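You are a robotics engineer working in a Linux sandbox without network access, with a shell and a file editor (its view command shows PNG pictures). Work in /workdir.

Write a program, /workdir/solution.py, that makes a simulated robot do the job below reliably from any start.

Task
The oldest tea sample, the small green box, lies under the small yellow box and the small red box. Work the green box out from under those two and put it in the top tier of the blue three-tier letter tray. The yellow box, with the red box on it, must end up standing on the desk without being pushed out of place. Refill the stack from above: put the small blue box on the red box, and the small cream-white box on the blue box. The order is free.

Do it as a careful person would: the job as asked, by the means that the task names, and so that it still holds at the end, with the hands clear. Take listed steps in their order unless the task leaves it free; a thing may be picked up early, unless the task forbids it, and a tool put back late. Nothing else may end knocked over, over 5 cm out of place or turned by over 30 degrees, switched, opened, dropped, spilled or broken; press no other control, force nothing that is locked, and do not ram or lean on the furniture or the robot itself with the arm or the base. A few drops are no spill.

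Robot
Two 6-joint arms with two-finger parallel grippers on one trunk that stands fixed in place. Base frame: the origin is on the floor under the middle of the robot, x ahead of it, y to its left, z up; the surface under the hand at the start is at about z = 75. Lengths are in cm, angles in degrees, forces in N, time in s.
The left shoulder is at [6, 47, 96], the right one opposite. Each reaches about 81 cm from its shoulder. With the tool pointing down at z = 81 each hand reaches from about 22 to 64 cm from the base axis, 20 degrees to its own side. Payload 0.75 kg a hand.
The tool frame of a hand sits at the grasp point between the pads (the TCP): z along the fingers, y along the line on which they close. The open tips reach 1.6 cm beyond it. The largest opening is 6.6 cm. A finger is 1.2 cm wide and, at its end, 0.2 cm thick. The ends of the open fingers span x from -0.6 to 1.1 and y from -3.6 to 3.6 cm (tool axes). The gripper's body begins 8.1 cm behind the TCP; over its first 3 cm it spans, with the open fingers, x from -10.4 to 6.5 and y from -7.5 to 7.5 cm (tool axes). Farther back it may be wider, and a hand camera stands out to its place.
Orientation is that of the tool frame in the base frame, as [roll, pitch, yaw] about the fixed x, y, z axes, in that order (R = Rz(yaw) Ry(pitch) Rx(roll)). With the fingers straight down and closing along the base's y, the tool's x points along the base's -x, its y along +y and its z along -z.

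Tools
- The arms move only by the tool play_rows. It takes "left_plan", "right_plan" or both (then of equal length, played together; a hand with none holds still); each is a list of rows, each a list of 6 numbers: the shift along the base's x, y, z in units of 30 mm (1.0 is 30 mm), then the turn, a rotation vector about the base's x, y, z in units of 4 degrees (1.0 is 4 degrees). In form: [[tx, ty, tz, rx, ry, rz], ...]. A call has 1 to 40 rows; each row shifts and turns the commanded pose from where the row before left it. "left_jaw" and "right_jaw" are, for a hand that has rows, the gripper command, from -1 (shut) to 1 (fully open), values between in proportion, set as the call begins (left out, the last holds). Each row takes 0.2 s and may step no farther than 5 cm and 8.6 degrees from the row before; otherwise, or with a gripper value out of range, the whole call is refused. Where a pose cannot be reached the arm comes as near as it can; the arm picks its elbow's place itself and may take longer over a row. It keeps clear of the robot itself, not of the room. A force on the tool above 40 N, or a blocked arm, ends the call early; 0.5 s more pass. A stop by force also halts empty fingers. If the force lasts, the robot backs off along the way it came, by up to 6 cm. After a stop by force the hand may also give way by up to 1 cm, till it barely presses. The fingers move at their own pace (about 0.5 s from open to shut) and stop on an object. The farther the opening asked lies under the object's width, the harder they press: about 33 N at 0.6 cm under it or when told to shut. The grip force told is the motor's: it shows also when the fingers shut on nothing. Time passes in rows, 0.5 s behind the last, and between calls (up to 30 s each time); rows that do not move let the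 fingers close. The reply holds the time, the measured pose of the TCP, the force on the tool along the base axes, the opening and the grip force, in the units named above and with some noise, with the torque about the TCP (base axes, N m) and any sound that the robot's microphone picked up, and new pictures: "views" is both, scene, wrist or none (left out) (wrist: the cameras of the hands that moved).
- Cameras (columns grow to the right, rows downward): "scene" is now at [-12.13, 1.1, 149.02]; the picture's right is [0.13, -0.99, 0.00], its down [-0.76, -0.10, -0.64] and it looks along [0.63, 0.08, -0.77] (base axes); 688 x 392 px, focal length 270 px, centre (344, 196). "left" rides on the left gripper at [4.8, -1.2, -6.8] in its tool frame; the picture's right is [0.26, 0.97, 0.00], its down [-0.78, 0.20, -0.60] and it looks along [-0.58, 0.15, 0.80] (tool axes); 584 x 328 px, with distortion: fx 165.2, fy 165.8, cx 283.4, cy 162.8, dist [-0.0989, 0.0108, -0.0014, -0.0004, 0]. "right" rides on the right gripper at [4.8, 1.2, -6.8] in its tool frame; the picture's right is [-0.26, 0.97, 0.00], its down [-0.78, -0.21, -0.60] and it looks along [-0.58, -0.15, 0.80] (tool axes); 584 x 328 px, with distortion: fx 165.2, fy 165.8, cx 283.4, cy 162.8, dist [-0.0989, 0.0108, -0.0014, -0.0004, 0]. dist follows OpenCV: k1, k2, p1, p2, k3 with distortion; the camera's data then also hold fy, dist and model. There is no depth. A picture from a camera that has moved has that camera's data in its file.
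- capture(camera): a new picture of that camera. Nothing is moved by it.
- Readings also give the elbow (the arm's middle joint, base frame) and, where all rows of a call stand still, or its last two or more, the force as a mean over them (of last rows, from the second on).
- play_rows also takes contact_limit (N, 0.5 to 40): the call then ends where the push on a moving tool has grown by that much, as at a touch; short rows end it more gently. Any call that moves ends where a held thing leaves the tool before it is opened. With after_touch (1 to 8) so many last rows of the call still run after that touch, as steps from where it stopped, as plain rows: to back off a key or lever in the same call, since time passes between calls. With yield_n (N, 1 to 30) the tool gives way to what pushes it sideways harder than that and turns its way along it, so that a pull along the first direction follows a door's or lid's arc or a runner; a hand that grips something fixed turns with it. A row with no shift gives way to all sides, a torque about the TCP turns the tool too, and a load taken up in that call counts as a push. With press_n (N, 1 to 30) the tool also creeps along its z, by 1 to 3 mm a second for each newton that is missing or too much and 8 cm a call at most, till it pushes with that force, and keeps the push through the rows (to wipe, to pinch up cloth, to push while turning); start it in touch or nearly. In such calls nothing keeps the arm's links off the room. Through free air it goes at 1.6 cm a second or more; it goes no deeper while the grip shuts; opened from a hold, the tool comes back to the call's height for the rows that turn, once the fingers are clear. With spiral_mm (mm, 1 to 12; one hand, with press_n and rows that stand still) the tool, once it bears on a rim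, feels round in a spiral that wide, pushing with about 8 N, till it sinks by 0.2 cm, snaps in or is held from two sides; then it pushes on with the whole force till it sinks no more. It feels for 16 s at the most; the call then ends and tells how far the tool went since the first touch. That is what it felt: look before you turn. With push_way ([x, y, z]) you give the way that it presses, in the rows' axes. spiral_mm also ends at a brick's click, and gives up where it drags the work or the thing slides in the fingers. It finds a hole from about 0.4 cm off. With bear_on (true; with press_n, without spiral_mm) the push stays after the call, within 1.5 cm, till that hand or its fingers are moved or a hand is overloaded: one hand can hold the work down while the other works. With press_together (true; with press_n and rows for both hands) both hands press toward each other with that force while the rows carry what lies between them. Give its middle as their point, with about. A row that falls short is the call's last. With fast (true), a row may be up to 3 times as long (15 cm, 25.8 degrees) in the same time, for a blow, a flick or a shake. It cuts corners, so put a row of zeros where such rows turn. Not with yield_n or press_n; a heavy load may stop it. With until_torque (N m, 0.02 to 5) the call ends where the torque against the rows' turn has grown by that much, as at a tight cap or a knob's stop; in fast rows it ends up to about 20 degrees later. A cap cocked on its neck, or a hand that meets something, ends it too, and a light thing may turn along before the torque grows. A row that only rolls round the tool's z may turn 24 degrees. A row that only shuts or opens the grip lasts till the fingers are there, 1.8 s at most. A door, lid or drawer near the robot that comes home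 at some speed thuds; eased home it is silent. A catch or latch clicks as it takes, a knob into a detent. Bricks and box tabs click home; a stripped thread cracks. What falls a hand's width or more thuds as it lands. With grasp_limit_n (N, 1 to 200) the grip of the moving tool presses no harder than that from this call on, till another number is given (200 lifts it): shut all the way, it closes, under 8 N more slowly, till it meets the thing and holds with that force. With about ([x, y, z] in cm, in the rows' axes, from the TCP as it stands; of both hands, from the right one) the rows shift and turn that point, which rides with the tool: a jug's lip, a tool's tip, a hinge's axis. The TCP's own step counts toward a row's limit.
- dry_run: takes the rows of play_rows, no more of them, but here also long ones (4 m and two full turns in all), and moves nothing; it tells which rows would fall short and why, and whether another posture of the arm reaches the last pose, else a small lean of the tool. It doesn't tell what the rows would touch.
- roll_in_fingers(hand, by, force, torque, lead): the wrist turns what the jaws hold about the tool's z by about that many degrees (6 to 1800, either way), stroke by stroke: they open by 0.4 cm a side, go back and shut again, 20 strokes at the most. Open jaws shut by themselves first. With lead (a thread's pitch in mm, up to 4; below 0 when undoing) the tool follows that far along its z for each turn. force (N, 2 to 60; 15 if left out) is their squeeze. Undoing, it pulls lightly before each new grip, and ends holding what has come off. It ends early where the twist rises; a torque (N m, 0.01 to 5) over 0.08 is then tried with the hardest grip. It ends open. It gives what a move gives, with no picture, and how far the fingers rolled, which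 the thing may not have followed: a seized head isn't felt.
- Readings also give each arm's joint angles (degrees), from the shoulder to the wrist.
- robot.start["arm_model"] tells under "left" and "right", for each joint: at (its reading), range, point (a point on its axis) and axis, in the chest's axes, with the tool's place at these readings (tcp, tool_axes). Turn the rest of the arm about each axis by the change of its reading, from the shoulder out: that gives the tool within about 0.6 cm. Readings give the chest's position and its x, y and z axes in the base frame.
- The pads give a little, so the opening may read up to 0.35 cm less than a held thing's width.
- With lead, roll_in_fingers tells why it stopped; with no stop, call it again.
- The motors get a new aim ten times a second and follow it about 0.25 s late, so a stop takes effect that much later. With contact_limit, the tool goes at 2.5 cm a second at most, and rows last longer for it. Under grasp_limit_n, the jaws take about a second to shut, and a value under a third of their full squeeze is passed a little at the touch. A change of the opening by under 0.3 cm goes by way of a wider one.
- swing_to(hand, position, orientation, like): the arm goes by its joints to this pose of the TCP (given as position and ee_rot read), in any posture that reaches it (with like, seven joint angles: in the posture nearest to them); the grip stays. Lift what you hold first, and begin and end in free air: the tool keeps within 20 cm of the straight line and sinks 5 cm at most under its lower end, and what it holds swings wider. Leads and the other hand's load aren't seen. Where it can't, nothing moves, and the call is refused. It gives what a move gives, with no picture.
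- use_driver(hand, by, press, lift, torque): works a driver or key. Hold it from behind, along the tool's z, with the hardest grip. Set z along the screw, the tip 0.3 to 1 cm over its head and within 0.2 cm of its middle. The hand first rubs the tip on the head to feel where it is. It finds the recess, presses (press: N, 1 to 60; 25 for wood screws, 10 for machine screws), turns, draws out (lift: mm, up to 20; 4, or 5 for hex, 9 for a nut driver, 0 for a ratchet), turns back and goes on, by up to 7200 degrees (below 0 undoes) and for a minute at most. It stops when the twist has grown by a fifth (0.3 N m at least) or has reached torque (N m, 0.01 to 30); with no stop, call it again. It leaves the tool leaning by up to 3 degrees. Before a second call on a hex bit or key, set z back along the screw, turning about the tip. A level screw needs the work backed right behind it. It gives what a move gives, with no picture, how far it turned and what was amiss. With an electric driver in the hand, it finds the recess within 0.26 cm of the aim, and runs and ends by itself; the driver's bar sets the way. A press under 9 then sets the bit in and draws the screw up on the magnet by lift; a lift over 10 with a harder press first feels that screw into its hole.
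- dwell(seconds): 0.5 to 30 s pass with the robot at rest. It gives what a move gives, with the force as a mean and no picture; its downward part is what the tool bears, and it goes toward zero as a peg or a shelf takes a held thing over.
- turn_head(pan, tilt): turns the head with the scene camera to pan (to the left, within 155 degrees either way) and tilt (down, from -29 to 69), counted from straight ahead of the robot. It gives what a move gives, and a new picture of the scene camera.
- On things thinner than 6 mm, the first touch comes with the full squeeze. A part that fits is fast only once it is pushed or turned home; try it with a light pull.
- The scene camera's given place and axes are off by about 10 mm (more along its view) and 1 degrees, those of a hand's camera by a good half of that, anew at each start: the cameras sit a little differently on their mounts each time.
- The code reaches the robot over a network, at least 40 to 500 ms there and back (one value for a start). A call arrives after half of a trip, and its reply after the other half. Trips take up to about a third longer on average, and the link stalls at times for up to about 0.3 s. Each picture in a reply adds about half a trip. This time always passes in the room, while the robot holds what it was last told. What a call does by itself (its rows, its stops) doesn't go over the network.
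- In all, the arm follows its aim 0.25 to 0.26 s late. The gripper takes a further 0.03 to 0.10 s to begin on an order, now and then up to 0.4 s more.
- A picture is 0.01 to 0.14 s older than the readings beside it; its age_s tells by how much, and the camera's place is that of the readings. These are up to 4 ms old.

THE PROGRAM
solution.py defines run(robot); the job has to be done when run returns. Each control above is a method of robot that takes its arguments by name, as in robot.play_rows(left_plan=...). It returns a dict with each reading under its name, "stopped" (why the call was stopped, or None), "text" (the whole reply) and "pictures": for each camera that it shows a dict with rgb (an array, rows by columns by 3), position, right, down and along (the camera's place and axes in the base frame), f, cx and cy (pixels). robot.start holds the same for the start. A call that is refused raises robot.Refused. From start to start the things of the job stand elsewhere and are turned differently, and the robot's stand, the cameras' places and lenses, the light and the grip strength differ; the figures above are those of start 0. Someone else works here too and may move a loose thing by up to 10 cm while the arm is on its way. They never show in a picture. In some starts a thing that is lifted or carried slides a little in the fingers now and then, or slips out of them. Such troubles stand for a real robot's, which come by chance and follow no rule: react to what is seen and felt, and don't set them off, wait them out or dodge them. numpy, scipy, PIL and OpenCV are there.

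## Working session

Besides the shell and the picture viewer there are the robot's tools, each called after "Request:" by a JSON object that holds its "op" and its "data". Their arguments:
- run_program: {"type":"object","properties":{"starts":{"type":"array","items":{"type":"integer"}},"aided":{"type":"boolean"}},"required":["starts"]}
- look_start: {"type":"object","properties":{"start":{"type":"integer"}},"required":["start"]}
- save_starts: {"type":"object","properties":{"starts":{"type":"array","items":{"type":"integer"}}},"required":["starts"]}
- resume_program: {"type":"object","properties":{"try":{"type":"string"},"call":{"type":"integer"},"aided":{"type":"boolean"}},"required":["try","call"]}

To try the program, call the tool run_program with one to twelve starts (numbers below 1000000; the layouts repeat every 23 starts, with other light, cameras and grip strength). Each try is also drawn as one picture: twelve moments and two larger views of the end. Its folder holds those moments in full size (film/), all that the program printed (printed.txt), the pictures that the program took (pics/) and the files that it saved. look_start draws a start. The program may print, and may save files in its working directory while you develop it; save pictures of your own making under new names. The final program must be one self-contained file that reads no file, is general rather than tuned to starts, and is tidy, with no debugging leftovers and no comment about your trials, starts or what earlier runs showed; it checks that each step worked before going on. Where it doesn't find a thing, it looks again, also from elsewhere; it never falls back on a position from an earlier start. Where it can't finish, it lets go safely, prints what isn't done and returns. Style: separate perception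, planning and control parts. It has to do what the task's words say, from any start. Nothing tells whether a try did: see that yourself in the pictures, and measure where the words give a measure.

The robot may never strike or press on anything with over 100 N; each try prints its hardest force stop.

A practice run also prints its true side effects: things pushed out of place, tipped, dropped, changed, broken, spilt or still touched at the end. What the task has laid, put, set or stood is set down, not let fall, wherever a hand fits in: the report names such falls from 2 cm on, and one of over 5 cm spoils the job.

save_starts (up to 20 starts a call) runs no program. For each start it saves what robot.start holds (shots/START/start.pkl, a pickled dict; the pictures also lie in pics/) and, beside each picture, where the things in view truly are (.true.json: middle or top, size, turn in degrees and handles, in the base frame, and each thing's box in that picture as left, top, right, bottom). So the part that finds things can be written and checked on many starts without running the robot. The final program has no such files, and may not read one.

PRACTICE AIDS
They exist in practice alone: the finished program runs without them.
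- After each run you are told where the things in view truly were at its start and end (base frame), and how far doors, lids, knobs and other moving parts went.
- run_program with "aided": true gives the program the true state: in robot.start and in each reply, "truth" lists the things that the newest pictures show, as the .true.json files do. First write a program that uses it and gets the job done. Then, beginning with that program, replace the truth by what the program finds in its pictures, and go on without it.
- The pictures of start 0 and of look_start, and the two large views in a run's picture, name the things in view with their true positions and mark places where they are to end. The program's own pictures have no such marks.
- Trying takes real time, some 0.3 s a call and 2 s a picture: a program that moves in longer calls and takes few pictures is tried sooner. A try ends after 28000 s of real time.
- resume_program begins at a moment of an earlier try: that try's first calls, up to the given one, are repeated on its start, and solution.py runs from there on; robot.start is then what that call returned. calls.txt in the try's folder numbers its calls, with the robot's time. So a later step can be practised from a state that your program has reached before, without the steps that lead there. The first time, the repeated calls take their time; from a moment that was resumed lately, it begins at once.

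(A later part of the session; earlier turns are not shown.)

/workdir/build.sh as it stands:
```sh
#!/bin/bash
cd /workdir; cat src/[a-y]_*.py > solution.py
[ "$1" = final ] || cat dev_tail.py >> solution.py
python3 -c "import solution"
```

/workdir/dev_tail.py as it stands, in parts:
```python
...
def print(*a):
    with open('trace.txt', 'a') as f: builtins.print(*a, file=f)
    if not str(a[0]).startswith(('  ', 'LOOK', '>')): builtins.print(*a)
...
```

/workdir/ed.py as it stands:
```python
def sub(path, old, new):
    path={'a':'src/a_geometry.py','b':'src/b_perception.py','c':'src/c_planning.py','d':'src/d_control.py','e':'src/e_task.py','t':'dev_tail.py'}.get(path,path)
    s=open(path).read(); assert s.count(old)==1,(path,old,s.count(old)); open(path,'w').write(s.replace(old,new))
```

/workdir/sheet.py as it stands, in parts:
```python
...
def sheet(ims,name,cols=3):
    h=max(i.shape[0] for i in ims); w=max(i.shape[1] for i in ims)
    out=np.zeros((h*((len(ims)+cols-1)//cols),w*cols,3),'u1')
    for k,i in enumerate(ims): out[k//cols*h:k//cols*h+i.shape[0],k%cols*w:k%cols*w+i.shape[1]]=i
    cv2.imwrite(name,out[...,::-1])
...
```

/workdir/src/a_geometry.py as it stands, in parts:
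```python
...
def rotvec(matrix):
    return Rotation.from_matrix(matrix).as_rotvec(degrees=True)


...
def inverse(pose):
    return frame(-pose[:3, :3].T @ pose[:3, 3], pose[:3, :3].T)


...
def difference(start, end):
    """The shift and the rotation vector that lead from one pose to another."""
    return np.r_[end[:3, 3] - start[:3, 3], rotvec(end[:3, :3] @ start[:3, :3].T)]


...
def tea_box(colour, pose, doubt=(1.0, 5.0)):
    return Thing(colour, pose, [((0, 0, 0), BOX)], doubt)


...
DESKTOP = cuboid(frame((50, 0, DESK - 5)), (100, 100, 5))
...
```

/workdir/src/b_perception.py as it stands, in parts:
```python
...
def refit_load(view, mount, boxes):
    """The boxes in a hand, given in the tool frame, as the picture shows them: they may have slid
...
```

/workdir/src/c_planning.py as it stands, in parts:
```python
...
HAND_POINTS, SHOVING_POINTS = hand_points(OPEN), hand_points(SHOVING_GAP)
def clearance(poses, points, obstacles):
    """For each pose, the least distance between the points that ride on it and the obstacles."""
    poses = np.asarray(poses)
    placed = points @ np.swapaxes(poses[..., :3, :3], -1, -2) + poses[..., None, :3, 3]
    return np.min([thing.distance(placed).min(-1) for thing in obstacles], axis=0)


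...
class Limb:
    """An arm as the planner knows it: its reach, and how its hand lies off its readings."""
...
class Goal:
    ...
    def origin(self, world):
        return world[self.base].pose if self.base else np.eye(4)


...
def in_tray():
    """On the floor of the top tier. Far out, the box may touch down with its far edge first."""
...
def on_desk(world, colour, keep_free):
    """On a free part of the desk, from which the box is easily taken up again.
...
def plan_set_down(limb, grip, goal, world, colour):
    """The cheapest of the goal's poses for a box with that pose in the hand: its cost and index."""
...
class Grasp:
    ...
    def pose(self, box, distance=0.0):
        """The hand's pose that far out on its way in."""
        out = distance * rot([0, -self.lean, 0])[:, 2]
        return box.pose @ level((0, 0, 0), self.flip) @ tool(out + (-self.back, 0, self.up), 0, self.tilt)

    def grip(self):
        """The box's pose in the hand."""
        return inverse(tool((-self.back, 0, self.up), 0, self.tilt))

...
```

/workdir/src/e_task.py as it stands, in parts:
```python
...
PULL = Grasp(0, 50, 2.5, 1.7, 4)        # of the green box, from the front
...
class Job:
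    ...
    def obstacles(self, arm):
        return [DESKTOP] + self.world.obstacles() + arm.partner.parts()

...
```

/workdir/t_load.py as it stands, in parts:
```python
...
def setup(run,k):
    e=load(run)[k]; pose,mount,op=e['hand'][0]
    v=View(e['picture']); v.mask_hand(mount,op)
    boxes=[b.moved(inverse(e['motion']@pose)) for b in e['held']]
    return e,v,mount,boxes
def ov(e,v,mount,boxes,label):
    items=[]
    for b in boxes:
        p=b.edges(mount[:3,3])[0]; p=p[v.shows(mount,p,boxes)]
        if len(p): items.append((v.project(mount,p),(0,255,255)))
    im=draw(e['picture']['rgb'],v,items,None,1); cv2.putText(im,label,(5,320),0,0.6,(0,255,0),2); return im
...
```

```bash
cd /workdir && sed -n 1,290p src/b_perception.py
```

```text
# ======================================================================================
# Perception
# ======================================================================================

# Corners of a fingertip's outline as the hand's camera sees it: x, y beyond half the opening, z.
TIP_OUTLINE = np.array([[1.54, 1.29, -1.5], [0.9, 0.0, 1.6], [-0.12, 0.0, 1.6], [-1.1, 0.21, -1.5]])
# The part of the desk that is searched for things: from, to.
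SEARCHED = np.array([[19.0, -30.0], [75.0, 35.0]])


def sample(image, pixels):
    """The image's values at the pixels (an array of at least two dimensions plus u, v)."""
    flat = pixels.reshape(len(pixels), -1, 2).astype(np.float32)
    values = cv2.remap(image, flat[..., 0], flat[..., 1], cv2.INTER_LINEAR)
    return values.reshape(pixels.shape[:-1] + image.shape[2:])


def colour_maps(image):
    """For each colour of the job, how well each pixel fits it (0 to 1)."""
    hue, sat, value = cv2.split(cv2.cvtColor(image / 255, cv2.COLOR_RGB2HSV))

    def band(low, high, soft):
        return ramp(np.abs(wrap(hue - (low + high) / 2)) - (high - low) / 2, soft, -soft)

    wooden = (hue > 30) & (hue < 50) & (sat > 0.35) & (sat < 0.7) & (value > 0.3)
    wood = np.median(sat[wooden]) if wooden.any() else 0.55
    lit = ramp(value, 0.06, 0.12)
    maps = {"red": band(-38, 16, 4) * ramp(sat, 0.14, 0.28) * lit,
            "green": band(60, 165, 5) * ramp(sat, 0.15, 0.28) * lit,
            "yellow": band(35, 60, 3) * ramp(sat, wood + 0.08, wood + 0.2) * lit,
            "blue": band(185, 220, 3) * ramp(sat, 0.12, 0.28) * lit,
            "tray": band(220, 250, 3) * ramp(sat, 0.22, 0.38) * lit,
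            "white": ramp(sat, 0.8 * wood, 0.55 * wood) * ramp(value, 0.25, 0.42),
            "dark": ramp(value * (1 + 2 * sat * band(15, 65, 5)), 0.6, 0.42)
            * ramp(value * sat, 0.16, 0.1)}
    maps["grey"] = ramp(sat, 0.7 * wood, 0.45 * wood) * ramp(value, 0.15, 0.3)
    maps["shade"] = ramp(value, 0.36, 0.24)
    maps["glare"] = ramp(value, 0.75, 0.85) * ramp(sat, 0.3, 0.2)
    return {name: fit.astype(np.float32) for name, fit in maps.items()}


class Fingertips:
    """The outline of a hand's two fingertips, in the tool frame."""
    colour = "dark"

    def __init__(self, opening, pose=np.eye(4)):
        self.opening, self.pose = opening, pose

    def at(self, pose):
        return Fingertips(self.opening, pose)

    def hides(self, eye, points):
        return np.zeros(len(points), bool)

    def edges(self, eye):
        found = []
        for side, (start, end) in itertools.product((-1, 1), itertools.pairwise(TIP_OUTLINE)):
            start, end, middle = ((point + (0, self.opening / 2, 0)) * (1, side, 1)
                                  for point in (start, end, np.array([0.3, 0.5, 0.0])))
            along = (end - start) / np.linalg.norm(end - start)
            outward = np.cross(along, start - eye)
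            outward *= np.sign(outward @ (start - middle)) / np.linalg.norm(outward)
            found += [(point, along, outward) for point in np.linspace(start, end, 12)[1:-1]]
        return tuple(np.array(found).transpose(1, 0, 2))


class PlateFront(Thing):
    """The front edges of the robot's own plate: a landmark that every camera can see."""

    def edges(self, eye):
        points, along, outward = super().edges(eye)
        front = (points[:, 0] > self.place[0]) & (np.abs(along[:, 1]) > 0.9)
        return points[front], along[front], outward[front]


class View:
    """One picture, with its lens and what is derived from its pixels."""

    def __init__(self, picture):
        self.image = cv2.GaussianBlur(picture["rgb"].astype(np.float32), (0, 0), 0.6)
        self.size = np.array(self.image.shape[1::-1])
        self.focal = np.array([picture["f"], picture.get("fy", picture["f"])])
        self.centre = np.array([picture["cx"], picture["cy"]])
        self.dist = np.array(picture.get("dist", np.zeros(5)), float)
        axes = np.array([picture["right"], picture["down"], picture["along"]]).T
        self.stated = frame(picture["position"], Rotation.from_matrix(axes).as_matrix())
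        self.pure = colour_maps(self.image)
        # Labels, glare and deep shade take a box's colour away, so grey counts by half.
        self.colours = {name: fit if name in ("white", "dark") else np.maximum(fit, self.pure["grey"] / 2)
                        for name, fit in self.pure.items()}
        self.gradient = [cv2.Sobel(self.image, cv2.CV_32F, *order) / 8 for order in ((1, 0), (0, 1))]
        self.free_depth = np.full(self.image.shape[:2], 1e3, np.float32)

    def pixels(self, local):
        """Projects points given in the camera's own frame."""
        depth = np.maximum(local[..., 2], 0.05)
        x, y = (np.clip(local[..., axis] / depth, -4, 4) for axis in (0, 1))
        k1, k2, p1, p2, k3 = self.dist
        r2 = x * x + y * y
        gain = 1 + r2 * (k1 + r2 * (k2 + r2 * k3))
        bent = np.stack([x * gain + 2 * p1 * x * y + p2 * (r2 + 2 * x * x),
                         y * gain + 2 * p2 * x * y + p1 * (r2 + 2 * y * y)], -1)
        return bent * self.focal + self.centre

    def project(self, camera, points):
        return self.pixels(apply(inverse(camera), points))

    def mask(self, mount, corners):
        """Notes where, and from what depth on, a convex body on the hand blocks the view."""
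        local = apply(inverse(mount), corners)
        depth = np.full_like(self.free_depth, 1e3)
        hull = cv2.convexHull(np.round(self.pixels(local)).astype(np.int32))
        cv2.fillConvexPoly(depth, hull, float(local[:, 2].mean()))
        self.free_depth = np.minimum(self.free_depth, cv2.erode(depth, np.ones((7, 7))))

    def mask_hand(self, mount, opening, boxes=()):
        """Notes anew where the fingers, and the boxes in them, block the view."""
        self.free_depth[:] = 1e3
        for side, sections in itertools.product((-1, 1), itertools.pairwise(FINGER)):
            self.mask(mount, np.array([(x, side * (opening / 2 + y), z) for z, *span in sections
                                       for x in span[:2] for y in span[2:]]))
        for box in boxes:
            self.mask(mount, box.corners())

    def shows(self, camera, points, blockers):
        """Which of the points lie in the picture with nothing known in front of them."""
        local = apply(inverse(camera), points)
        pixels = self.pixels(local)
        shown = (local[:, 2] > 1) & (pixels > 3).all(1) & (pixels < self.size - 4).all(1)
        shown &= sample(self.free_depth, pixels[:, None])[:, 0] > local[:, 2]
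        for thing in blockers:
            shown &= ~thing.hides(camera[:3, 3], points)
        return shown

    def extent(self, camera, thing, blockers):
        """How many pixels across the part of the thing would be that such a picture shows."""
        middle, half = thing.parts[0]
        points = apply(thing.pose, middle + shell(half, half.min() / 1.5))
        pixels = self.project(camera, points[self.shows(camera, points, blockers + [thing])])
        return np.sqrt(cv2.contourArea(cv2.convexHull(pixels.astype(np.float32)))) if len(pixels) > 2 else 0.0


@dataclass
class Guess:
    """A pose as expected: how far it may be off (shift, turn), and the point it would turn about."""
    pose: np.ndarray
    sigma: np.ndarray
    pivot: np.ndarray
    slack: float = 1.0      # how many times wider the sigmas are than is truly expected

    def motion(self, step):
        return twist(step * self.sigma, self.pivot)


def spread(shift, turn):
    return np.repeat([shift, turn], 3).astype(float)


def planar(shift, turn):
    return np.array([shift, shift, 0, 0, 0, turn], float)


@dataclass
class Match:
    """Edges of a group of things, paired with edges in a picture."""
    points: np.ndarray      # on the things, as they were expected to lie
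    pixels: np.ndarray
    normals: np.ndarray
    weights: np.ndarray
    group: Guess
    state: np.ndarray       # errors of the camera and of the group, in units of their sigmas
    support: float = 0.0    # share of the outline in view that the picture bears out
    seen: float = 0.0       # length of outline borne out, in sample points
    missing: tuple = ()     # colours of the things that should show but don't
    doubt: np.ndarray = None

    @property
    def surprise(self):
        return np.linalg.norm(self.state * np.repeat([1, self.group.slack], 6))

    @property
    def good(self):
        """The more a match differs from what was expected, the more outline must bear it out."""
        return self.support > 0.55 and self.seen > 9 and self.surprise < 2.7 + self.support * self.seen / 10

    @property
    def merit(self):
        return self.support ** 2 * self.seen / (1 + (self.surprise / 8) ** 2)

    @property
    def motion(self):
        """What takes the group from where it was believed to where it is seen."""
        return self.group.motion(self.state[6:]) @ self.group.pose


class Tracker:
    """Fits the edges of a rigid group of things to one picture."""

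    def __init__(self, view, camera, things, group, blockers=()):
        self.view, self.camera, self.things, self.group = view, camera, things, group
        self.blockers = list(blockers)
        self.random = np.random.default_rng(0)

    def edges(self, state, in_view=True):
        """The camera relative to the unmoved group, and the edge points that it would see."""
        camera = self.camera.motion(state[:6]) @ self.camera.pose
        back = inverse(self.group.motion(state[6:]))
        camera, blockers = back @ camera, [thing.moved(back) for thing in self.blockers]
        found = [thing.edges(camera[:3, 3]) for thing in self.things]
        colours = np.concatenate([[t.colour] * len(f[0]) for t, f in zip(self.things, found)])
        points, along, outward = (np.concatenate(column) for column in zip(*found))
        if in_view:
            keep = self.view.shows(camera, points, self.things + blockers)
        else:
            keep = ~np.any([t.hides(camera[:3, 3], points) for t in self.things + blockers], axis=0)
            local = apply(inverse(camera), points)
            keep &= (local[:, 2] > 1) & (abs(self.view.pixels(local) - self.view.size / 2)
                                         < self.view.size / 2 + 30).all(1)
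        for thing in self.things:
            keep &= (colours == thing.colour) | ~thing.hides(camera[:3, 3], points - 0.2 * outward)
        return camera, points[keep], along[keep], outward[keep], colours[keep]

    def project_many(self, states, points):
        eye, group = states[:, :6] * self.camera.sigma, states[:, 6:] * self.group.sigma
        moved = (points - self.group.pivot) @ rot(group[:, 3:]).transpose(0, 2, 1)
        moved += (self.group.pivot + group[:, :3] - eye[:, :3] - self.camera.pivot)[:, None]
        return self.view.pixels(apply(inverse(self.camera.pose),
                                      moved @ rot(eye[:, 3:]) + self.camera.pivot))

    def search(self, widths=(1.3, 1.0, 0.7, 0.5, 0.35, 0.25), count=700):
        """Cross-entropy search for the state whose outline best encloses the things' colours."""
        mean, cover, best = np.zeros(12), np.eye(12) * 1.5, 0.0
        for width in widths:
            camera, points, _, outward, colours = self.edges(mean, in_view=False)
            outline = np.flatnonzero(outward.any(1))
            if len(outline) < 6:
                return mean, 0.0
            outline = outline[::1 + len(outline) // 70]
            points, outward, colours = points[outline], outward[outline], colours[outline]
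            depths = apply(inverse(camera), points)[:, 2]
            reach = max(1.3, width * self.view.focal[0] / np.median(depths))
            offsets = outward * (reach * depths / self.view.focal[0])[:, None]
            known = (self.view.free_depth > depths.min()).astype(np.float32)
            states = self.random.multivariate_normal(mean, cover, count, method="cholesky")
            scores = -0.004 * (states ** 2).sum(1)
            for colour in sorted(set(colours)):
                own = colours == colour
                blurred = cv2.GaussianBlur(self.view.colours[colour], (0, 0), reach / 2)
                inner, outer = (sample(np.dstack([blurred, known]),
                                       self.project_many(states, points[own] + sign * offsets[own]))
                                for sign in (-1, 1))
                contrast = (inner[..., 0] - outer[..., 0]) * inner[..., 1] * outer[..., 1]
                scores += contrast.sum(1) / len(points)
            elite = np.argsort(-scores)[:count // 16]
            mean, best = states[elite].mean(0), scores[elite[0]]
            cover = 1.3 * np.cov(states[elite].T) + 0.08 * cover
        return mean, best

    def pair(self, state, reach):
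        """Pairs each edge point with the likeliest edge across it in the picture."""
        camera, points, along, outward, colours = self.edges(state)
        if len(points) < 8:
            return None
        view = self.view
        pixels = view.project(camera, points)
        tangents = view.project(camera, points + 0.02 * along) - pixels
        lengths = np.linalg.norm(tangents, axis=1)
        tangents /= lengths[:, None] + 1e-9
        normals = tangents[:, ::-1] * (1, -1)
        flip = ((view.project(camera, points + 0.02 * outward) - pixels) * normals).sum(1) < 0
        normals[flip] *= -1
        offsets = np.arange(-8, 8.01, 0.25)
        line = pixels[:, None] + offsets[:, None] * normals[:, None]
        across = sum(sample(view.gradient[axis], line + side * tangents[:, None]) * normals[:, None, [axis]]
                     for axis in (0, 1) for side in (-1, 0, 1))
        strength = np.linalg.norm(across, axis=-1) / 3
        peaks = (strength >= np.roll(strength, 1, 1)) & (strength >= np.roll(strength, -1, 1))
        outline = outward.any(1)
        inner, outer = np.zeros((2,) + strength.shape)
        for colour in set(colours):
            own = colours == colour
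            inner[own], outer[own] = (sample(view.colours[colour], line[own] + side * normals[own, None])
                                      for side in (-2, 2))
        fits = np.where(outline[:, None], (0.15 + 0.85 * inner) * (1 - 0.6 * outer), 0.4)
        merit = peaks * fits * strength / (strength + 12)
        chosen = np.arange(len(points)), (merit * np.exp(-0.5 * (offsets / reach) ** 2)).argmax(1)
        density = np.minimum(1, lengths / 0.02 / 3)
        match = Match(points, line[chosen], normals, merit[chosen] * density, self.group, state)
```

```bash
cd /workdir && sed -n 291,560p src/b_perception.py; cat t_load.py; cat ed.py
```

```text
        def beside(name, side):
            return sample(view.pure[name], (pixels + 2.5 * side * normals)[:, None])[:, 0] > 0.5

        slack = np.maximum(1.3, 0.12 * view.focal[0] / apply(inverse(camera), points)[:, 2])
        sharp = (np.abs(offsets[chosen[1]]) <= slack) & (strength[chosen] > 5 + 10 * ramp(outer[chosen], 0.5, 0.9))
        good = sharp & (inner[chosen] > 0.3)
        lengths = density * np.linalg.norm(outward, axis=1)
        match.seen = lengths @ good
        shaded = min(lengths @ (sharp & ~good & beside("shade", -1)), 0.6 * match.seen)
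        dazzled = min(lengths @ (~good & beside("glare", -1) & beside("glare", 1)), 0.6 * match.seen)
        match.support = (match.seen + shaded) / max(lengths.sum() - dazzled, 1)
        for colour in sorted(set(colours)):
            own = lengths * (colours == colour)
            if own.sum() > 8 and max(own @ good, own @ beside(colour, -1)) < 0.2 * own.sum():
                match.missing += (colour,)
        return match

    def track(self, state=None):
        """The group's match in the picture, or None where too little of it is in view."""
        if state is None:
            state, _ = self.search()
        for reach in (4.0, 3.0, 2.2, 1.6, 1.3, 1.2):
            match = self.pair(state, reach)
            if match is None:
                return None
            state = adjust(self.view, self.camera, [match], state, reach / 2.5)[0]
        return self.pair(state, 1.2)


def adjust(view, camera, matches, state, tolerance=0.6):
    """Robust least squares for the camera's error and that of each matched group.

    Returns these errors, in units of their sigmas, and their covariance."""
    def misses(match, state):
        relative = inverse(match.group.motion(state[6:])) @ camera.motion(state[:6]) @ camera.pose
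        return ((view.project(relative, match.points) - match.pixels) * match.normals).sum(1)

    state = state.copy()
    for _ in range(4):
        normal, slope = np.eye(len(state)), state.copy()
        for index, match in enumerate(matches):
            own = np.r_[0:6, 6 + 6 * index:12 + 6 * index]
            miss = misses(match, state[own])
            jacobian = np.array([misses(match, state[own] + 1e-4 * step) - miss
                                 for step in np.eye(12)]).T / 1e-4
            weights = 2 * match.weights / (1 + (miss / (1.5 * tolerance)) ** 2)
            normal[np.ix_(own, own)] += jacobian.T @ (jacobian * weights[:, None])
            slope[own] += jacobian.T @ (weights * miss)
        state -= np.linalg.solve(normal, slope)
    return state, np.linalg.inv(normal)


def fuse(view, camera, matches):
    """Settles all matches of a picture together, and takes out of the dict any that doesn't go with
    the rest. Returns the camera's error and its doubt."""
    state = np.zeros(6 + 6 * len(matches))
    for tolerance in (30, 5, 1.5, 0.6):
        state, cover = adjust(view, camera, matches.values(), state, tolerance)
    errors, sigmas = state[6:].reshape(-1, 6), np.sqrt(np.diag(cover)).reshape(-1, 6)
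    strains = np.linalg.norm(errors, axis=1)
    if (strains > 3.5).any():
        del matches[list(matches)[strains.argmax()]]
        return fuse(view, camera, matches)
    for match, own, sigma in zip(matches.values(), errors, sigmas[1:]):
        match.state, match.doubt = np.r_[state[:6], own], sigma * match.group.sigma
    return camera.motion(state[:6]), sigmas[0] * camera.sigma


def best_match(matches, bias=1.2):
    """The best of the good matches; a later one has to be clearly better than the first."""
    matches = [match for match in matches if match and match.good]
    return max(matches, key=lambda match: match.merit * (bias if match is matches[0] else 1), default=None)


def calibrate(view, mount, opening):
    """The camera's true place on its hand, from where the fingertips show; None if they don't."""
    camera = Guess(mount, spread(0.45, 0.55), mount[:3, 3])
    tracker = Tracker(view, camera, [Fingertips(opening)], Guess(np.eye(4), np.zeros(6), np.zeros(3)))
    best = max(filter(None, (tracker.track() for _ in range(4))), key=lambda match: match.seen, default=None)
    return camera.motion(best.state[:6]) @ mount if best and best.support > 0.8 else None


def likely_places(view, camera, things, support):
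    """Where on the support the picture shows patches of the things' colours, of about their size."""
    height = support.levels[1]
    grid = np.stack(np.meshgrid(*(np.arange(*span, 0.5) for span in SEARCHED.T), [height]), -1)[:, :, 0]
    towards = camera[:3, 3] - np.r_[SEARCHED.mean(0), height]
    foot = np.r_[things[0].place[:2], things[0].levels[0]]
    score = 1.0
    for thing in things:
        eye = thing.place + towards
        points = thing.edges(eye)[0]
        points = points[~np.any([other.hides(eye, points) for other in things], axis=0)]
        local = apply(inverse(camera), grid + points.mean(0) - foot)
        fit = sample(view.pure[thing.colour], view.pixels(local)) * (local[..., 2] > 1)
        size = 2 * thing.parts[0][1][:2].min()
        score = score * np.maximum(cv2.GaussianBlur(fit, (0, 0), size / 2)
                                   - 0.7 * cv2.GaussianBlur(fit, (0, 0), size * 1.5), 0)
    score *= support.distance(grid - 0.1 * UP) < 0
    peaks = (score == cv2.dilate(score, np.ones((7, 7)))) & (score > 0.04 ** len(things))
    return grid[peaks][np.argsort(-score[peaks])[:5]]


def locate(view, camera, things, supports, blockers):
    """Searches the tops of the supports for a group of things; returns the best match, or None."""
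    first = things[0]
    foot = level((*first.place[:2], first.levels[0]), heading(first.pose))
    places = [place for support in supports for place in likely_places(view, camera.pose, things, support)]
    matches = []
    for place, yaw in itertools.product(places, range(0, first.period, 45)):
        guess = Guess(level(place, yaw) @ inverse(foot), planar(1 + first.parts[0][1][:2].min() / 4, 15), place)
        moved = [thing.moved(guess.pose) for thing in things]
        matches.append(Tracker(view, camera, moved, guess, blockers).track())
    return best_match(matches, bias=1)


def refit_load(view, mount, boxes):
    """The boxes in a hand, given in the tool frame, as the picture shows them: they may have slid
    between the pads, or swung about them."""
    camera, match = Guess(mount, spread(0.03, 0.15), mount[:3, 3]), None
    tries = [(0, 1, np.zeros(12)), (0, 1, None), (0, 2.5, None), (0, 2.5, None)]
    for swing, width, state in tries + [(swing, 1.5, None) for swing in (-20, 20, -40, 40, -60, 60, -80, 80)]:
        sigma = np.array([0.4 * width, 0.1, 0.4 * width, 1, 5 * width, 1])
        slide = Guess(twist(np.r_[0, 0, 0, 0, swing, 0], PINCH), sigma, PINCH)
        tracker = Tracker(view, camera, [box.moved(slide.pose) for box in boxes], slide)
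        match = best_match([match, tracker.track(state)], bias=1.1)
        if match and match.support > 0.85 and match.surprise < 2.5:
            break
    return [box.moved(match.motion) for box in boxes] if match else boxes


class World:
    """What is known of the things that stand on the desk, by colour."""

    def __init__(self):
        self.fixed = [PLATE]    # what is in the way but isn't looked for
        self.things = {}
        self.groups = []        # colours of the things that stand together, from the bottom up
        self.lost = set()       # colours of the things that weren't seen where they are believed to be

    def __getitem__(self, colour):
        return self.things[colour]

    def add(self, thing, on=None):
        self.things[thing.colour] = thing
        if on:
            self.group_of(on).append(thing.colour)
        else:
            self.groups.append([thing.colour])

    def add_pile(self, colours, pose, doubt):
        """Adds boxes that stand squarely on one another, the lowest at that pose."""
        for tier, colour in enumerate(colours):
            self.add(tea_box(colour, shifted(pose, 2 * BOX[2] * tier * UP), doubt), colours[0] if tier else None)

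    def remove(self, colour):
        self.group_of(colour).remove(colour)
        self.groups = [group for group in self.groups if group]
        return self.things.pop(colour)

    def having(self, thing):
        """The world as it would be with that thing moved there."""
        world = copy.deepcopy(self)
        world.things[thing.colour] = thing
        return world

    def group_of(self, colour):
        return next(group for group in self.groups if colour in group)

    def above(self, colour):
        """The colours of the boxes that stand on that one, from the bottom up."""
        group = self.group_of(colour)
        return group[group.index(colour) + 1:]

    def under(self, colour):
        """The colour of the thing that bears a box's middle; None for the desk."""
        foot = self[colour].place - (BOX[2] + 0.2) * UP
        return next((thing.colour for thing in self.placed(colour) if thing.distance(foot) < 0), None)

    def regroup(self):
        """Groups the boxes anew by what they are seen to stand on."""
        found = sorted(self.placed(), key=lambda thing: thing.place[2])
        for thing in found:
            base = self.under(thing.colour)
            self.add(self.remove(thing.colour), None if base == "tray" else base)

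    def placed(self, *colours):
        """The things whose place is known, but for those named."""
        return [thing for colour, thing in self.things.items() if colour not in self.lost.union(colours)]

    def obstacles(self, *colours):
        """All that a hand must keep clear of, but for the things named."""
        return self.fixed + [thing for colour, thing in self.things.items() if colour not in colours]

    def tracks(self, view, camera, group, blockers, slack):
        """Fits of a group about where it is believed to be, if enough of it should be in view."""
        things = [self[colour] for colour in group]
        guess = Guess(np.eye(4), slack * planar(*things[0].doubt), things[0].place, slack)
        tracker = Tracker(view, camera, things, guess, blockers)
        if len(tracker.edges(np.zeros(12))[1]) >= 12:
            yield tracker.track()
            if slack > 1:
                yield tracker.track(np.zeros(12))

    def turned(self, view, camera, colour, blockers):
        """A clear fit of a box given a quarter turn, if any: from afar, its length passes for its width."""
        box = self[colour]
        guess = Guess(twist(np.r_[0, 0, 0, 90 * UP], box.place), planar(1.0, 6.0), box.place)
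        match = Tracker(view, camera, [box.moved(guess.pose)], guess, blockers).track()
        return match if match and match.support > 0.8 and match.seen > 15 else None

    def seek(self, view, camera, group, blockers):
        """The fit of a group anywhere on the desk or, failing that, on top of something else."""
        things = [self[colour] for colour in group]
        tops = [thing for thing in self.placed(*group) if not self.above(thing.colour) and "tray" not in group]
        return locate(view, camera, things, [DESKTOP], blockers) or locate(view, camera, things, tops, blockers)

    def fit_singly(self, view, camera, colours, hands):
        """Updates each of these boxes apart from its group, where enough of it shows."""
        for colour in colours:
            if match := best_match(self.tracks(view, camera, [colour], [PLATE, *self.placed(colour), *hands], 1.5)):
                self.things[colour] = self[colour].moved(match.motion)

    def observe(self, view, camera, hands=(), sought=()):
        """Updates the things from one picture. The sought ones may be anywhere.

        Returns the colours seen, the camera's error and the doubt that is left about it."""
        plate = Tracker(view, camera, [PlateFront("dark", PLATE.pose, PLATE.parts)],
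                        Guess(np.eye(4), planar(0.2, 0.2), PLATE.place), [*self.placed(), *hands]).track()
        found = {(): plate} if plate and plate.good else {}
        groups = {tuple(group): [PLATE, *self.placed(*group), *hands] for group in self.groups}
        for group, blockers in groups.items():
            if group[0] not in self.lost and (match := best_match(self.tracks(view, camera, group, blockers, 1))):
                found[group] = match
        # What is seen beyond doubt tells where the camera is, which helps with the rest.
        firm = {group: match for group, match in found.items() if match.support >= 0.8}
        weak = {group: match for group, match in found.items() if group not in firm}
        motion, doubt = fuse(view, camera, firm)
        known = Guess(motion @ camera.pose, np.maximum(doubt, camera.sigma / 3), camera.pivot)
        found = {group: match for group, match in firm.items() if not group}
        for group, blockers in groups.items():
            lost, wanted = group[0] in self.lost, set(group) & set(sought)
            if lost and not wanted:
                continue
            match = firm.get(group) or best_match([weak.get(group), *self.tracks(view, known, group, blockers, 2.5)])
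            if len(group) == 1 and group != ("tray",) and (not match or match.support < 0.9):
                match = best_match([match, self.turned(view, known, group[0], blockers)], bias=1.3)
            in_view = view.shows(known.pose, self[group[-1]].corners(), blockers).mean() > 0.7
            if wanted and (lost or in_view) and (not match or match.support < 0.75):
                match = best_match([match, self.seek(view, known, group, blockers)], bias=1.5)
            if match:
                found[group] = match
        motion, doubt = fuse(view, camera, found)
        for group, match in found.items():
            away = np.linalg.norm(match.group.pivot[:2] - camera.pose[:2, 3]) + camera.pose[2, 3] - DESK
            self.lost -= set(group)
            for colour in group:
                self.things[colour] = self[colour].moved(match.motion)
                self[colour].doubt = (max(*match.doubt[:2], 0.2 + 0.008 * away),
                                      max(match.doubt[5], 1 + 0.03 * away))
        seen = {colour: match for group, match in found.items() for colour in group if colour not in match.missing}
        return seen, motion, doubt
# refit of held boxes in logged looks, from several initial states
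from show import *
def setup(run,k):
    e=load(run)[k]; pose,mount,op=e['hand'][0]
    v=View(e['picture']); v.mask_hand(mount,op)
    boxes=[b.moved(inverse(e['motion']@pose)) for b in e['held']]
    return e,v,mount,boxes
def ov(e,v,mount,boxes,label):
    items=[]
    for b in boxes:
        p=b.edges(mount[:3,3])[0]; p=p[v.shows(mount,p,boxes)]
        if len(p): items.append((v.project(mount,p),(0,255,255)))
    im=draw(e['picture']['rgb'],v,items,None,1); cv2.putText(im,label,(5,320),0,0.6,(0,255,0),2); return im
if __name__=='__main__':
    e,v,mount,boxes=setup(sys.argv[1],int(sys.argv[2])); ims=[]
    camera = Guess(mount, spread(0.03, 0.15), mount[:3, 3])
    for x,z in itertools.product((-1,0),(0,1,2)):
        b=[t.moved(frame((x,0,z))) for t in boxes]
        slide = Guess(frame((x,0,z)), np.array([0.5, 0.1, 0.5, 1, 5, 1]), 0.5 * UP)
        m=Tracker(v,camera,b,slide).track()
        o=[t.moved(m.motion) for t in boxes]
        print(x,z,'%.2f %d'%(m.support,m.seen),m.missing,difference(boxes[0].pose,o[0].pose))
        ims.append(ov(e,v,mount,o,'%d %d s%.2f'%(x,z,m.support)))
    sheet(ims,'view/s.png',3)
def sub(path, old, new):
    path={'a':'src/a_geometry.py','b':'src/b_perception.py','c':'src/c_planning.py','d':'src/d_control.py','e':'src/e_task.py','t':'dev_tail.py'}.get(path,path)
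    s=open(path).read(); assert s.count(old)==1,(path,old,s.count(old)); open(path,'w').write(s.replace(old,new))
```

```bash
cd /workdir && python3 - <<'E'
from ed import sub
sub('c','''    obstacles = world.obstacles(colour, None if goal.base == "tray" else goal.base)
''','''    obstacles = [DESKTOP] + world.obstacles(colour, None if goal.base == "tray" else goal.base)
''')
E
./build.sh; ls runs | tail -8; cat show.py | head -60; cat > t_tmp.py <<'E'
from t_load import *
e,v,mount,boxes=setup('017_start51',12)
b=refit_load(v,mount,boxes)
print(difference(boxes[0].pose,b[0].pose))
w=e['after']
L=Limb('right')
for name,g in (('tray',in_tray()),('desk',on_desk(w,'green',[]))):
    c,i=plan_set_down(L,b[0].pose,g,w,'green')
    P=g.origin(w)@g.poses[i]; H=P@inverse(b[0].pose)
    print(name,c,P[:3,3],np.degrees(np.arcsin(-P[2,0])),'hand',H[:3,3],H[:3,2],clearance([H],HAND_POINTS,[DESKTOP]))
E
python3 t_tmp.py
```

```text
016_start43
016_start44
017_start40
017_start43
017_start44
017_start45
017_start46
017_start51
from lib import *
import gzip,sys
def unplain(x):
    if isinstance(x,list): return [unplain(v) for v in x]
    if isinstance(x,tuple) and x and isinstance(x[0],str):
        if x[0]=='World':
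            W=World(); W.things={k:unplain(v) for k,v in x[1].items()}; W.groups=x[2]; W.lost=x[3]; return W
        if x[0]=='Thing': return globals()[x[1]](*x[2:])
        if x[0]=='Guess': return Guess(*x[1:])
    return x
def load(run):
    run=(glob.glob(f'runs/{run}') or glob.glob(f'runs/{run}*'))[0]
    return [{k:unplain(v) for k,v in e.items()} for e in pickle.load(gzip.open(run+'/looks.pkl.gz'))]
def viewof(e):
    v=View(e['picture']); v.free_depth=e['depth'].astype('f4'); return v
def overlay(e,W,motion,seen,label='',z=1):
    v=viewof(e); C=motion@e['camera'].pose; items=[]
    for th in W.placed():
        p=th.edges(C[:3,3])[0]; p=p[v.shows(C,p,[PLATE]+W.placed())]
        if len(p): items.append((v.project(C,p),(0,255,0) if th.colour in seen else (255,0,255)))
    for th in e['held']: items.append((v.project(C,th.edges(C[:3,3])[0]),(0,255,255)))
    im=draw(e['picture']['rgb'],v,items,None,z)[:328*z,:584*z].copy(); cv2.putText(im,label,(5,320*z),0,0.6,(0,255,0),2); return im
if __name__=='__main__':
    L=load(sys.argv[1]); ks=[int(a) for a in sys.argv[2:]] or range(len(L))
    sheet([overlay(L[k],L[k]['after'],L[k]['motion'],L[k]['seen'],f'{k} #{L[k]["n"]}') for k in ks],'view/s.png',3 if len(ks)>4 else 2)
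[ 0.01 -0.04  0.04  0.63 -1.52 -0.83]
tray 125.01461740599515 [ 59.23 -11.14  99.51] 3.999999999999999 hand [ 60.01 -11.   103.44] [ 0.38  0.09 -0.92] [26.51]
desk 0.17876990784535624 [ 37.   -14.18  77.25] -0.0 hand [ 37.48 -14.36  81.23] [ 0.43 -0.14 -0.89] [4.28]
```

```bash
cd /workdir && cat > t_tmp.py <<'E'
from t_load import *
ims=[]
_,_,_,b0=setup('017_start51',11)
for k in (11,12,13):
    e,v,mount,boxes=setup('017_start51',k)
    if not boxes: continue
    for nm,bb in (('own',boxes),('prev',b0)):
        if not bb: continue
        b=refit_load(v,mount,bb)
        print(k,nm,b[0].pose[:3,3],rotvec(b[0].pose[:3,:3]),difference(bb[0].pose,b[0].pose))
        ims.append(ov(e,v,mount,b,f'{k} {nm}'))
        w=e['after']
        L=Limb('right')
        for name,g in (('tray',in_tray()),('desk',on_desk(w,'green',[]))):
            c,i=plan_set_down(L,b[0].pose,g,w,'green')
            P=g.origin(w)@g.poses[i]; H=P@inverse(b[0].pose)
            print('  ',name,round(c,1),P[:3,3],np.degrees(np.arcsin(-P[2,0])),'hand',H[:3,3],H[:3,2],clearance([H],HAND_POINTS,[DESKTOP]))
sheet(ims,'view/s.png',2)
E
python3 t_tmp.py
```

```text
12 own [ 2.26 -0.14  3.31] [  -2.22 -153.03   -2.03] [ 0.01 -0.04  0.04  0.63 -1.52 -0.83]
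   tray 125.0 [ 59.23 -11.14  99.51] 3.999999999999999 hand [ 60.01 -11.   103.44] [ 0.38  0.09 -0.92] [26.51]
   desk 0.2 [ 37.   -14.18  77.25] -0.0 hand [ 37.48 -14.36  81.23] [ 0.43 -0.14 -0.89] [4.28]
13 own [ 1.81 -0.1   2.89] [  -1.92 -161.88   -2.12] [-0.41  0.1  -0.34 -0.95 -9.56  0.  ]
   tray 192.7 [ 58.88 -12.15  99.51] 3.999999999999999 hand [ 59.94 -12.16 102.75] [ 0.24  0.02 -0.97] [25.88]
   desk 0.1 [ 37.   -14.16  77.25] -0.0 hand [ 37.83 -14.17  80.56] [ 0.31  0.02 -0.95] [3.66]
```

View /workdir/view/s.png

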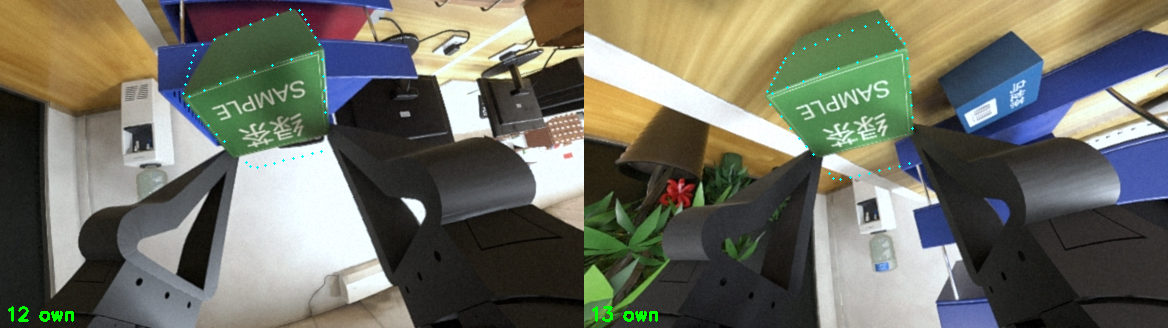

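```bash
cd /workdir && cat > t_tmp.py <<'E'
from t_load import *
ims=[]
for k in (12,13):
    e,v,mount,boxes=setup('017_start51',k)
    bb=[tea_box('green',PULL.grip())]
    b=refit_load(v,mount,bb)
    print(k,b[0].pose[:3,3],rotvec(b[0].pose[:3,:3]),difference(bb[0].pose,b[0].pose))
    ims.append(ov(e,v,mount,b,f'{k}'))
    w=e['after']
    L=Limb('right')
    for name,g in (('tray',in_tray()),('desk',on_desk(w,'green',[]))):
        c,i=plan_set_down(L,b[0].pose,g,w,'green')
        P=g.origin(w)@g.poses[i]; H=P@inverse(b[0].pose)
        print('  ',name,round(c,1),P[:3,3],np.degrees(np.arcsin(-P[2,0])),'hand',H[:3,3],H[:3,2],clearance([H],HAND_POINTS,[DESKTOP]))
sheet(ims,'view/s.png',2)
E
python3 t_tmp.py
```

```text
12 [ 3.68 -0.09  3.81] [ -0.2  -70.62  -0.74] [ 3.98 -0.09  0.8   0.58 59.38 -0.49]
   tray 27.3 [60.07 -7.62 99.98] 11.999999999999998 hand [ 60.04 -11.88 103.14] [-0.    0.99  0.13] [20.9]
   desk 5.0 [ 44.16 -16.61  78.58] 24.000000000000004 hand [ 40.88 -15.38  82.56] [ 0.94 -0.34 -0.08] [1.99]
13 [ 3.68 -0.12  3.82] [ -0.04 -70.72  -1.3 ] [ 3.98 -0.12  0.81  1.14 59.27 -0.58]
   tray 29.7 [59.73 -7.6  99.98] 11.999999999999998 hand [ 59.71 -11.86 103.15] [-0.01  0.99  0.13] [20.91]
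   desk 5.1 [ 44.16 -16.59  78.58] 24.000000000000004 hand [ 40.88 -15.38  82.56] [ 0.94 -0.33 -0.08] [2.]
```

View /workdir/view/s.png

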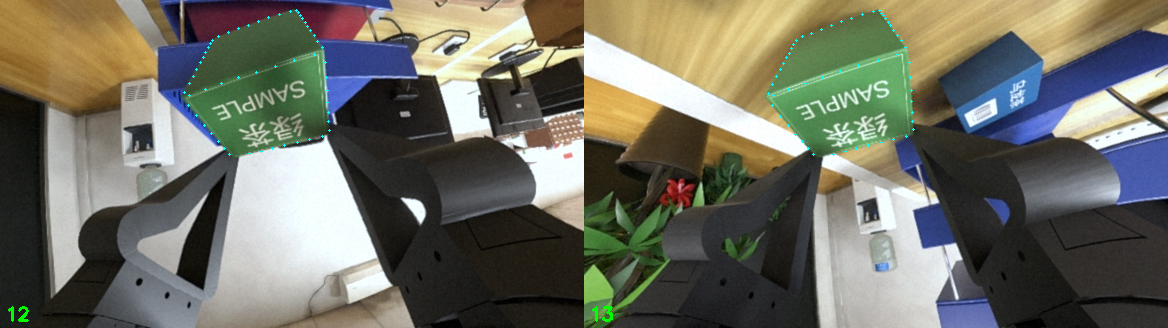

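Request:
{"op": "run_program", "data": {"starts": [51,47,48,49,50,55]}}

```text
start 51: the program ran to its end; ended at 373 s after 168 calls; force stops 0; side effects: none; picture: runs/018_start51/film.png
truly, at the start (base frame, cm): tea sample box middle [32.0, 0.8, 77.2], turned -90.0 degrees; out-tray stack upper tier top [65.0, -2.5, 97.0], turned -90.0 degrees; tea sample box middle [47.5, -4.5, 77.2], turned 8.0 degrees; tea sample box middle [32.0, 0.8, 86.2], turned -90.0 degrees; tea sample box middle [22.6, -16.2, 77.2], turned 72.0 degrees; tea sample box middle [32.0, 0.8, 81.7], turned -90.0 degrees; tied bundle of flat boxes middle [42.5, 31.0, 82.5], turned -86.0 degrees; flat gift box middle [43.4, 29.6, 77.8], turned -94.0 degrees; red ledger middle [65.0, -2.0, 87.4], turned -90.0 degrees; flat gift box middle [42.4, 30.3, 76.2], turned -90.0 degrees; flat gift box middle [43.4, 31.1, 77.0], turned -87.0 degrees; out-tray stack middle [65.0, -2.5, 88.3], turned -90.0 degrees; flat gift box middle [42.5, 30.6, 75.4], turned -90.0 degrees
truly, at the end (base frame, cm): tea sample box middle [63.4, -8.4, 99.2], turned -71.0 degrees; out-tray stack upper tier top [65.0, -2.5, 97.0], turned -90.0 degrees; tea sample box middle [32.0, 0.8, 86.2], turned 90.0 degrees; tea sample box middle [32.1, 0.8, 81.7], turned -90.0 degrees; tea sample box middle [31.9, 0.7, 90.7], turned -91.0 degrees; tied bundle of flat boxes middle [42.5, 31.0, 82.5], turned -86.0 degrees; flat gift box middle [43.4, 29.6, 77.8], turned -94.0 degrees; flat gift box middle [43.4, 31.1, 77.0], turned -87.0 degrees; flat gift box middle [42.4, 30.3, 76.2], turned -90.0 degrees; flat gift box middle [42.5, 30.6, 75.4], turned -90.0 degrees; tea sample box middle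 [32.0, 0.8, 77.2], turned -90.0 degrees
pair [0.2  0.01] [ 0.21 -0.02]

start 47: the program ran to its end; ended at 371 s after 155 calls; force stops 0; side effects: none; picture: runs/018_start47/film.png
truly, at the start (base frame, cm): tea sample box middle [32.0, 5.8, 77.2], turned -90.0 degrees; out-tray stack upper tier top [65.0, 2.5, 97.0], turned -90.0 degrees; tea sample box middle [40.9, -6.6, 77.2], turned 52.0 degrees; tea sample box middle [32.0, 5.8, 86.2], turned -90.0 degrees; tea sample box middle [24.1, -8.7, 77.2], turned -69.0 degrees; tea sample box middle [32.0, 5.8, 81.7], turned -90.0 degrees; tied bundle of flat boxes middle [42.5, 36.0, 82.5], turned -86.0 degrees; flat gift box middle [43.4, 34.5, 77.8], turned -94.0 degrees; flat gift box middle [42.4, 35.3, 76.2], turned -90.0 degrees; flat gift box middle [43.4, 36.1, 77.0], turned -87.0 degrees; flat gift box middle [42.5, 35.6, 75.4], turned -90.0 degrees
truly, at the end (base frame, cm): tea sample box middle [61.4, -2.2, 99.2], turned -50.0 degrees; out-tray stack upper tier top [65.0, 2.5, 97.0], turned -90.0 degrees; tea sample box middle [31.1, 5.8, 86.2], turned 92.0 degrees; tea sample box middle [32.1, 5.6, 81.7], turned -90.0 degrees; tea sample box middle [30.7, 5.9, 90.7], turned 90.0 degrees; tied bundle of flat boxes middle [42.5, 36.0, 82.5], turned -86.0 degrees; flat gift box middle [43.4, 34.5, 77.8], turned -94.0 degrees; flat gift box middle [43.4, 36.1, 77.0], turned -87.0 degrees; flat gift box middle [42.4, 35.3, 76.2], turned -90.0 degrees; flat gift box middle [42.5, 35.6, 75.4], turned -90.0 degrees; tea sample box middle [32.0, 5.6, 77.2], turned -90.0 degrees
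pair [-0.09 -0.15] [-0.03 -0.1 ]
the white box is not seen where it was

start 48: the program ran to its end; ended at 390 s after 157 calls; force stops 0; side effects: none; picture: runs/018_start48/film.png
truly, at the start (base frame, cm): tea sample box middle [32.0, 0.8, 77.2], turned -90.0 degrees; out-tray stack upper tier top [65.0, -2.5, 97.0], turned -90.0 degrees; tea sample box middle [29.0, -11.6, 77.2], turned 169.0 degrees; tea sample box middle [32.0, 0.8, 86.2], turned -90.0 degrees; tea sample box middle [31.7, -22.3, 77.3], turned -159.0 degrees; tea sample box middle [32.0, 0.8, 81.7], turned -90.0 degrees; tied bundle of flat boxes middle [42.5, 31.0, 82.5], turned -86.0 degrees; flat gift box middle [43.4, 29.6, 77.8], turned -94.0 degrees; flat gift box middle [42.4, 30.3, 76.2], turned -90.0 degrees; flat gift box middle [43.4, 31.1, 77.0], turned -87.0 degrees; red ledger middle [65.0, -2.0, 87.4], turned -90.0 degrees; out-tray stack middle [65.0, -2.5, 88.3], turned -90.0 degrees; flat gift box middle [42.5, 30.6, 75.4], turned -90.0 degrees
truly, at the end (base frame, cm): tea sample box middle [61.9, -9.5, 99.2], turned -90.0 degrees; out-tray stack upper tier top [65.0, -2.5, 97.0], turned -90.0 degrees; tea sample box middle [32.3, 0.7, 86.2], turned 88.0 degrees; tea sample box middle [31.9, 0.8, 81.7], turned -91.0 degrees; tea sample box middle [32.1, 0.9, 90.7], turned 87.0 degrees; tied bundle of flat boxes middle [42.5, 31.0, 82.5], turned -86.0 degrees; flat gift box middle [43.4, 29.6, 77.8], turned -94.0 degrees; flat gift box middle [43.4, 31.1, 77.0], turned -87.0 degrees; flat gift box middle [42.4, 30.3, 76.2], turned -90.0 degrees; flat gift box middle [42.5, 30.6, 75.4], turned -90.0 degrees; tea sample box middle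 [31.8, 0.7, 77.2], turned -91.0 degrees
pair [-0.12 -0.05] [-0.13 -0.08]
the blue box is not seen where it was

start 49: the program ran to its end; ended at 463 s after 224 calls; force stops 0; side effects: none; picture: runs/018_start49/film.png
truly, at the start (base frame, cm): tea sample box middle [32.0, 5.8, 77.2], turned -90.0 degrees; out-tray stack upper tier top [65.0, 2.5, 97.0], turned -90.0 degrees; tea sample box middle [44.5, -4.5, 77.2], turned 69.0 degrees; tea sample box middle [32.0, 5.8, 86.2], turned -90.0 degrees; tea sample box middle [26.2, -18.3, 77.3], turned -75.0 degrees; tea sample box middle [32.0, 5.8, 81.7], turned -90.0 degrees; tied bundle of flat boxes middle [42.5, 36.0, 82.5], turned -86.0 degrees; flat gift box middle [43.4, 34.5, 77.8], turned -94.0 degrees; red ledger middle [65.0, 3.0, 87.4], turned -90.0 degrees; flat gift box middle [42.4, 35.3, 76.2], turned -90.0 degrees
truly, at the end (base frame, cm): tea sample box middle [62.1, -3.6, 99.2], turned -49.0 degrees; out-tray stack upper tier top [65.0, 2.5, 97.0], turned -90.0 degrees; tea sample box middle [32.4, 6.2, 86.2], turned 91.0 degrees; tea sample box middle [32.3, 5.9, 81.7], turned -91.0 degrees; tea sample box middle [32.4, 5.8, 90.7], turned 90.0 degrees; tied bundle of flat boxes middle [42.5, 36.0, 82.5], turned -86.0 degrees; flat gift box middle [43.4, 34.5, 77.8], turned -94.0 degrees; flat gift box middle [43.4, 36.1, 77.0], turned -87.0 degrees; flat gift box middle [42.4, 35.3, 76.2], turned -90.0 degrees; flat gift box middle [42.5, 35.6, 75.4], turned -90.0 degrees; tea sample box middle [32.3, 5.8, 77.2], turned -90.0 degrees
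the yellow box has slid in the fingers
pair [ 0.15 -0.07] [ 0.12 -0.01]
the right hand can't set the white box down there

start 50: the program ran to its end; ended at 336 s after 156 calls; force stops 0; side effects: none; picture: runs/018_start50/film.png
truly, at the start (base frame, cm): tea sample box middle [32.0, 5.8, 77.2], turned -90.0 degrees; out-tray stack upper tier top [65.0, 2.5, 97.0], turned -90.0 degrees; tea sample box middle [46.4, -11.2, 77.2], turned 45.0 degrees; tea sample box middle [32.0, 5.8, 86.2], turned -90.0 degrees; tea sample box middle [31.6, -10.1, 77.2], turned -176.0 degrees; tea sample box middle [32.0, 5.8, 81.7], turned -90.0 degrees; tied bundle of flat boxes middle [42.5, 36.0, 82.5], turned -86.0 degrees; red ledger middle [65.0, 3.0, 87.4], turned -90.0 degrees; out-tray stack middle [65.0, 2.5, 88.3], turned -90.0 degrees; flat gift box middle [43.4, 34.6, 77.8], turned -94.0 degrees
truly, at the end (base frame, cm): tea sample box middle [61.7, -3.4, 99.2], turned -50.0 degrees; out-tray stack upper tier top [65.0, 2.5, 97.0], turned -90.0 degrees; tea sample box middle [32.0, 5.6, 86.2], turned 91.0 degrees; tea sample box middle [32.0, 5.5, 81.7], turned -89.0 degrees; tea sample box middle [32.2, 5.6, 90.7], turned -87.0 degrees; tied bundle of flat boxes middle [42.5, 36.0, 82.5], turned -86.0 degrees; flat gift box middle [43.4, 34.6, 77.8], turned -94.0 degrees; flat gift box middle [43.4, 36.1, 77.0], turned -87.0 degrees; flat gift box middle [42.4, 35.3, 76.2], turned -90.0 degrees; flat gift box middle [42.5, 35.6, 75.4], turned -90.0 degrees; tea sample box middle [32.1, 5.5, 77.2], turned -89.0 degrees
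pair [-0.02 -0.29] [ 0.03 -0.23]
the white box is not seen where it was

start 55: the program ran to its end; ended at 438 s after 175 calls; force stops 0; side effects: none; picture: runs/018_start55/film.png
truly, at the start (base frame, cm): tea sample box middle [32.0, 0.8, 77.2], turned -90.0 degrees; out-tray stack upper tier top [65.0, -2.5, 97.0], turned -90.0 degrees; tea sample box middle [42.3, -17.9, 77.2], turned -52.0 degrees; tea sample box middle [32.0, 0.8, 86.2], turned -90.0 degrees; tea sample box middle [22.6, -12.5, 77.2], turned 157.0 degrees; tea sample box middle [32.0, 0.8, 81.7], turned -90.0 degrees; tied bundle of flat boxes middle [42.5, 31.0, 82.5], turned -86.0 degrees; red ledger middle [65.0, -2.0, 87.4], turned -90.0 degrees; out-tray stack middle [65.0, -2.5, 88.3], turned -90.0 degrees; flat gift box middle [43.4, 29.6, 77.8], turned -94.0 degrees; flat gift box middle [42.4, 30.3, 76.2], turned -90.0 degrees; flat gift box middle [43.4, 31.1, 77.0], turned -87.0 degrees
truly, at the end (base frame, cm): tea sample box middle [63.5, -8.7, 99.2], turned -70.0 degrees; out-tray stack upper tier top [65.0, -2.5, 97.0], turned -90.0 degrees; tea sample box middle [32.8, 0.1, 86.2], turned -89.0 degrees; tea sample box middle [32.1, 0.0, 81.7], turned -90.0 degrees; tea sample box middle [32.7, 0.1, 90.7], turned 91.0 degrees; tied bundle of flat boxes middle [42.5, 31.0, 82.5], turned -86.0 degrees; flat gift box middle [43.4, 29.6, 77.8], turned -94.0 degrees; flat gift box middle [43.4, 31.1, 77.0], turned -87.0 degrees; flat gift box middle [42.4, 30.3, 76.2], turned -90.0 degrees; flat gift box middle [42.5, 30.6, 75.4], turned -90.0 degrees; tea sample box middle [32.1, -0.1, 77.2], turned -90.0 degrees
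pair [ 0.16 -0.36] [ 0.16 -0.39]
```

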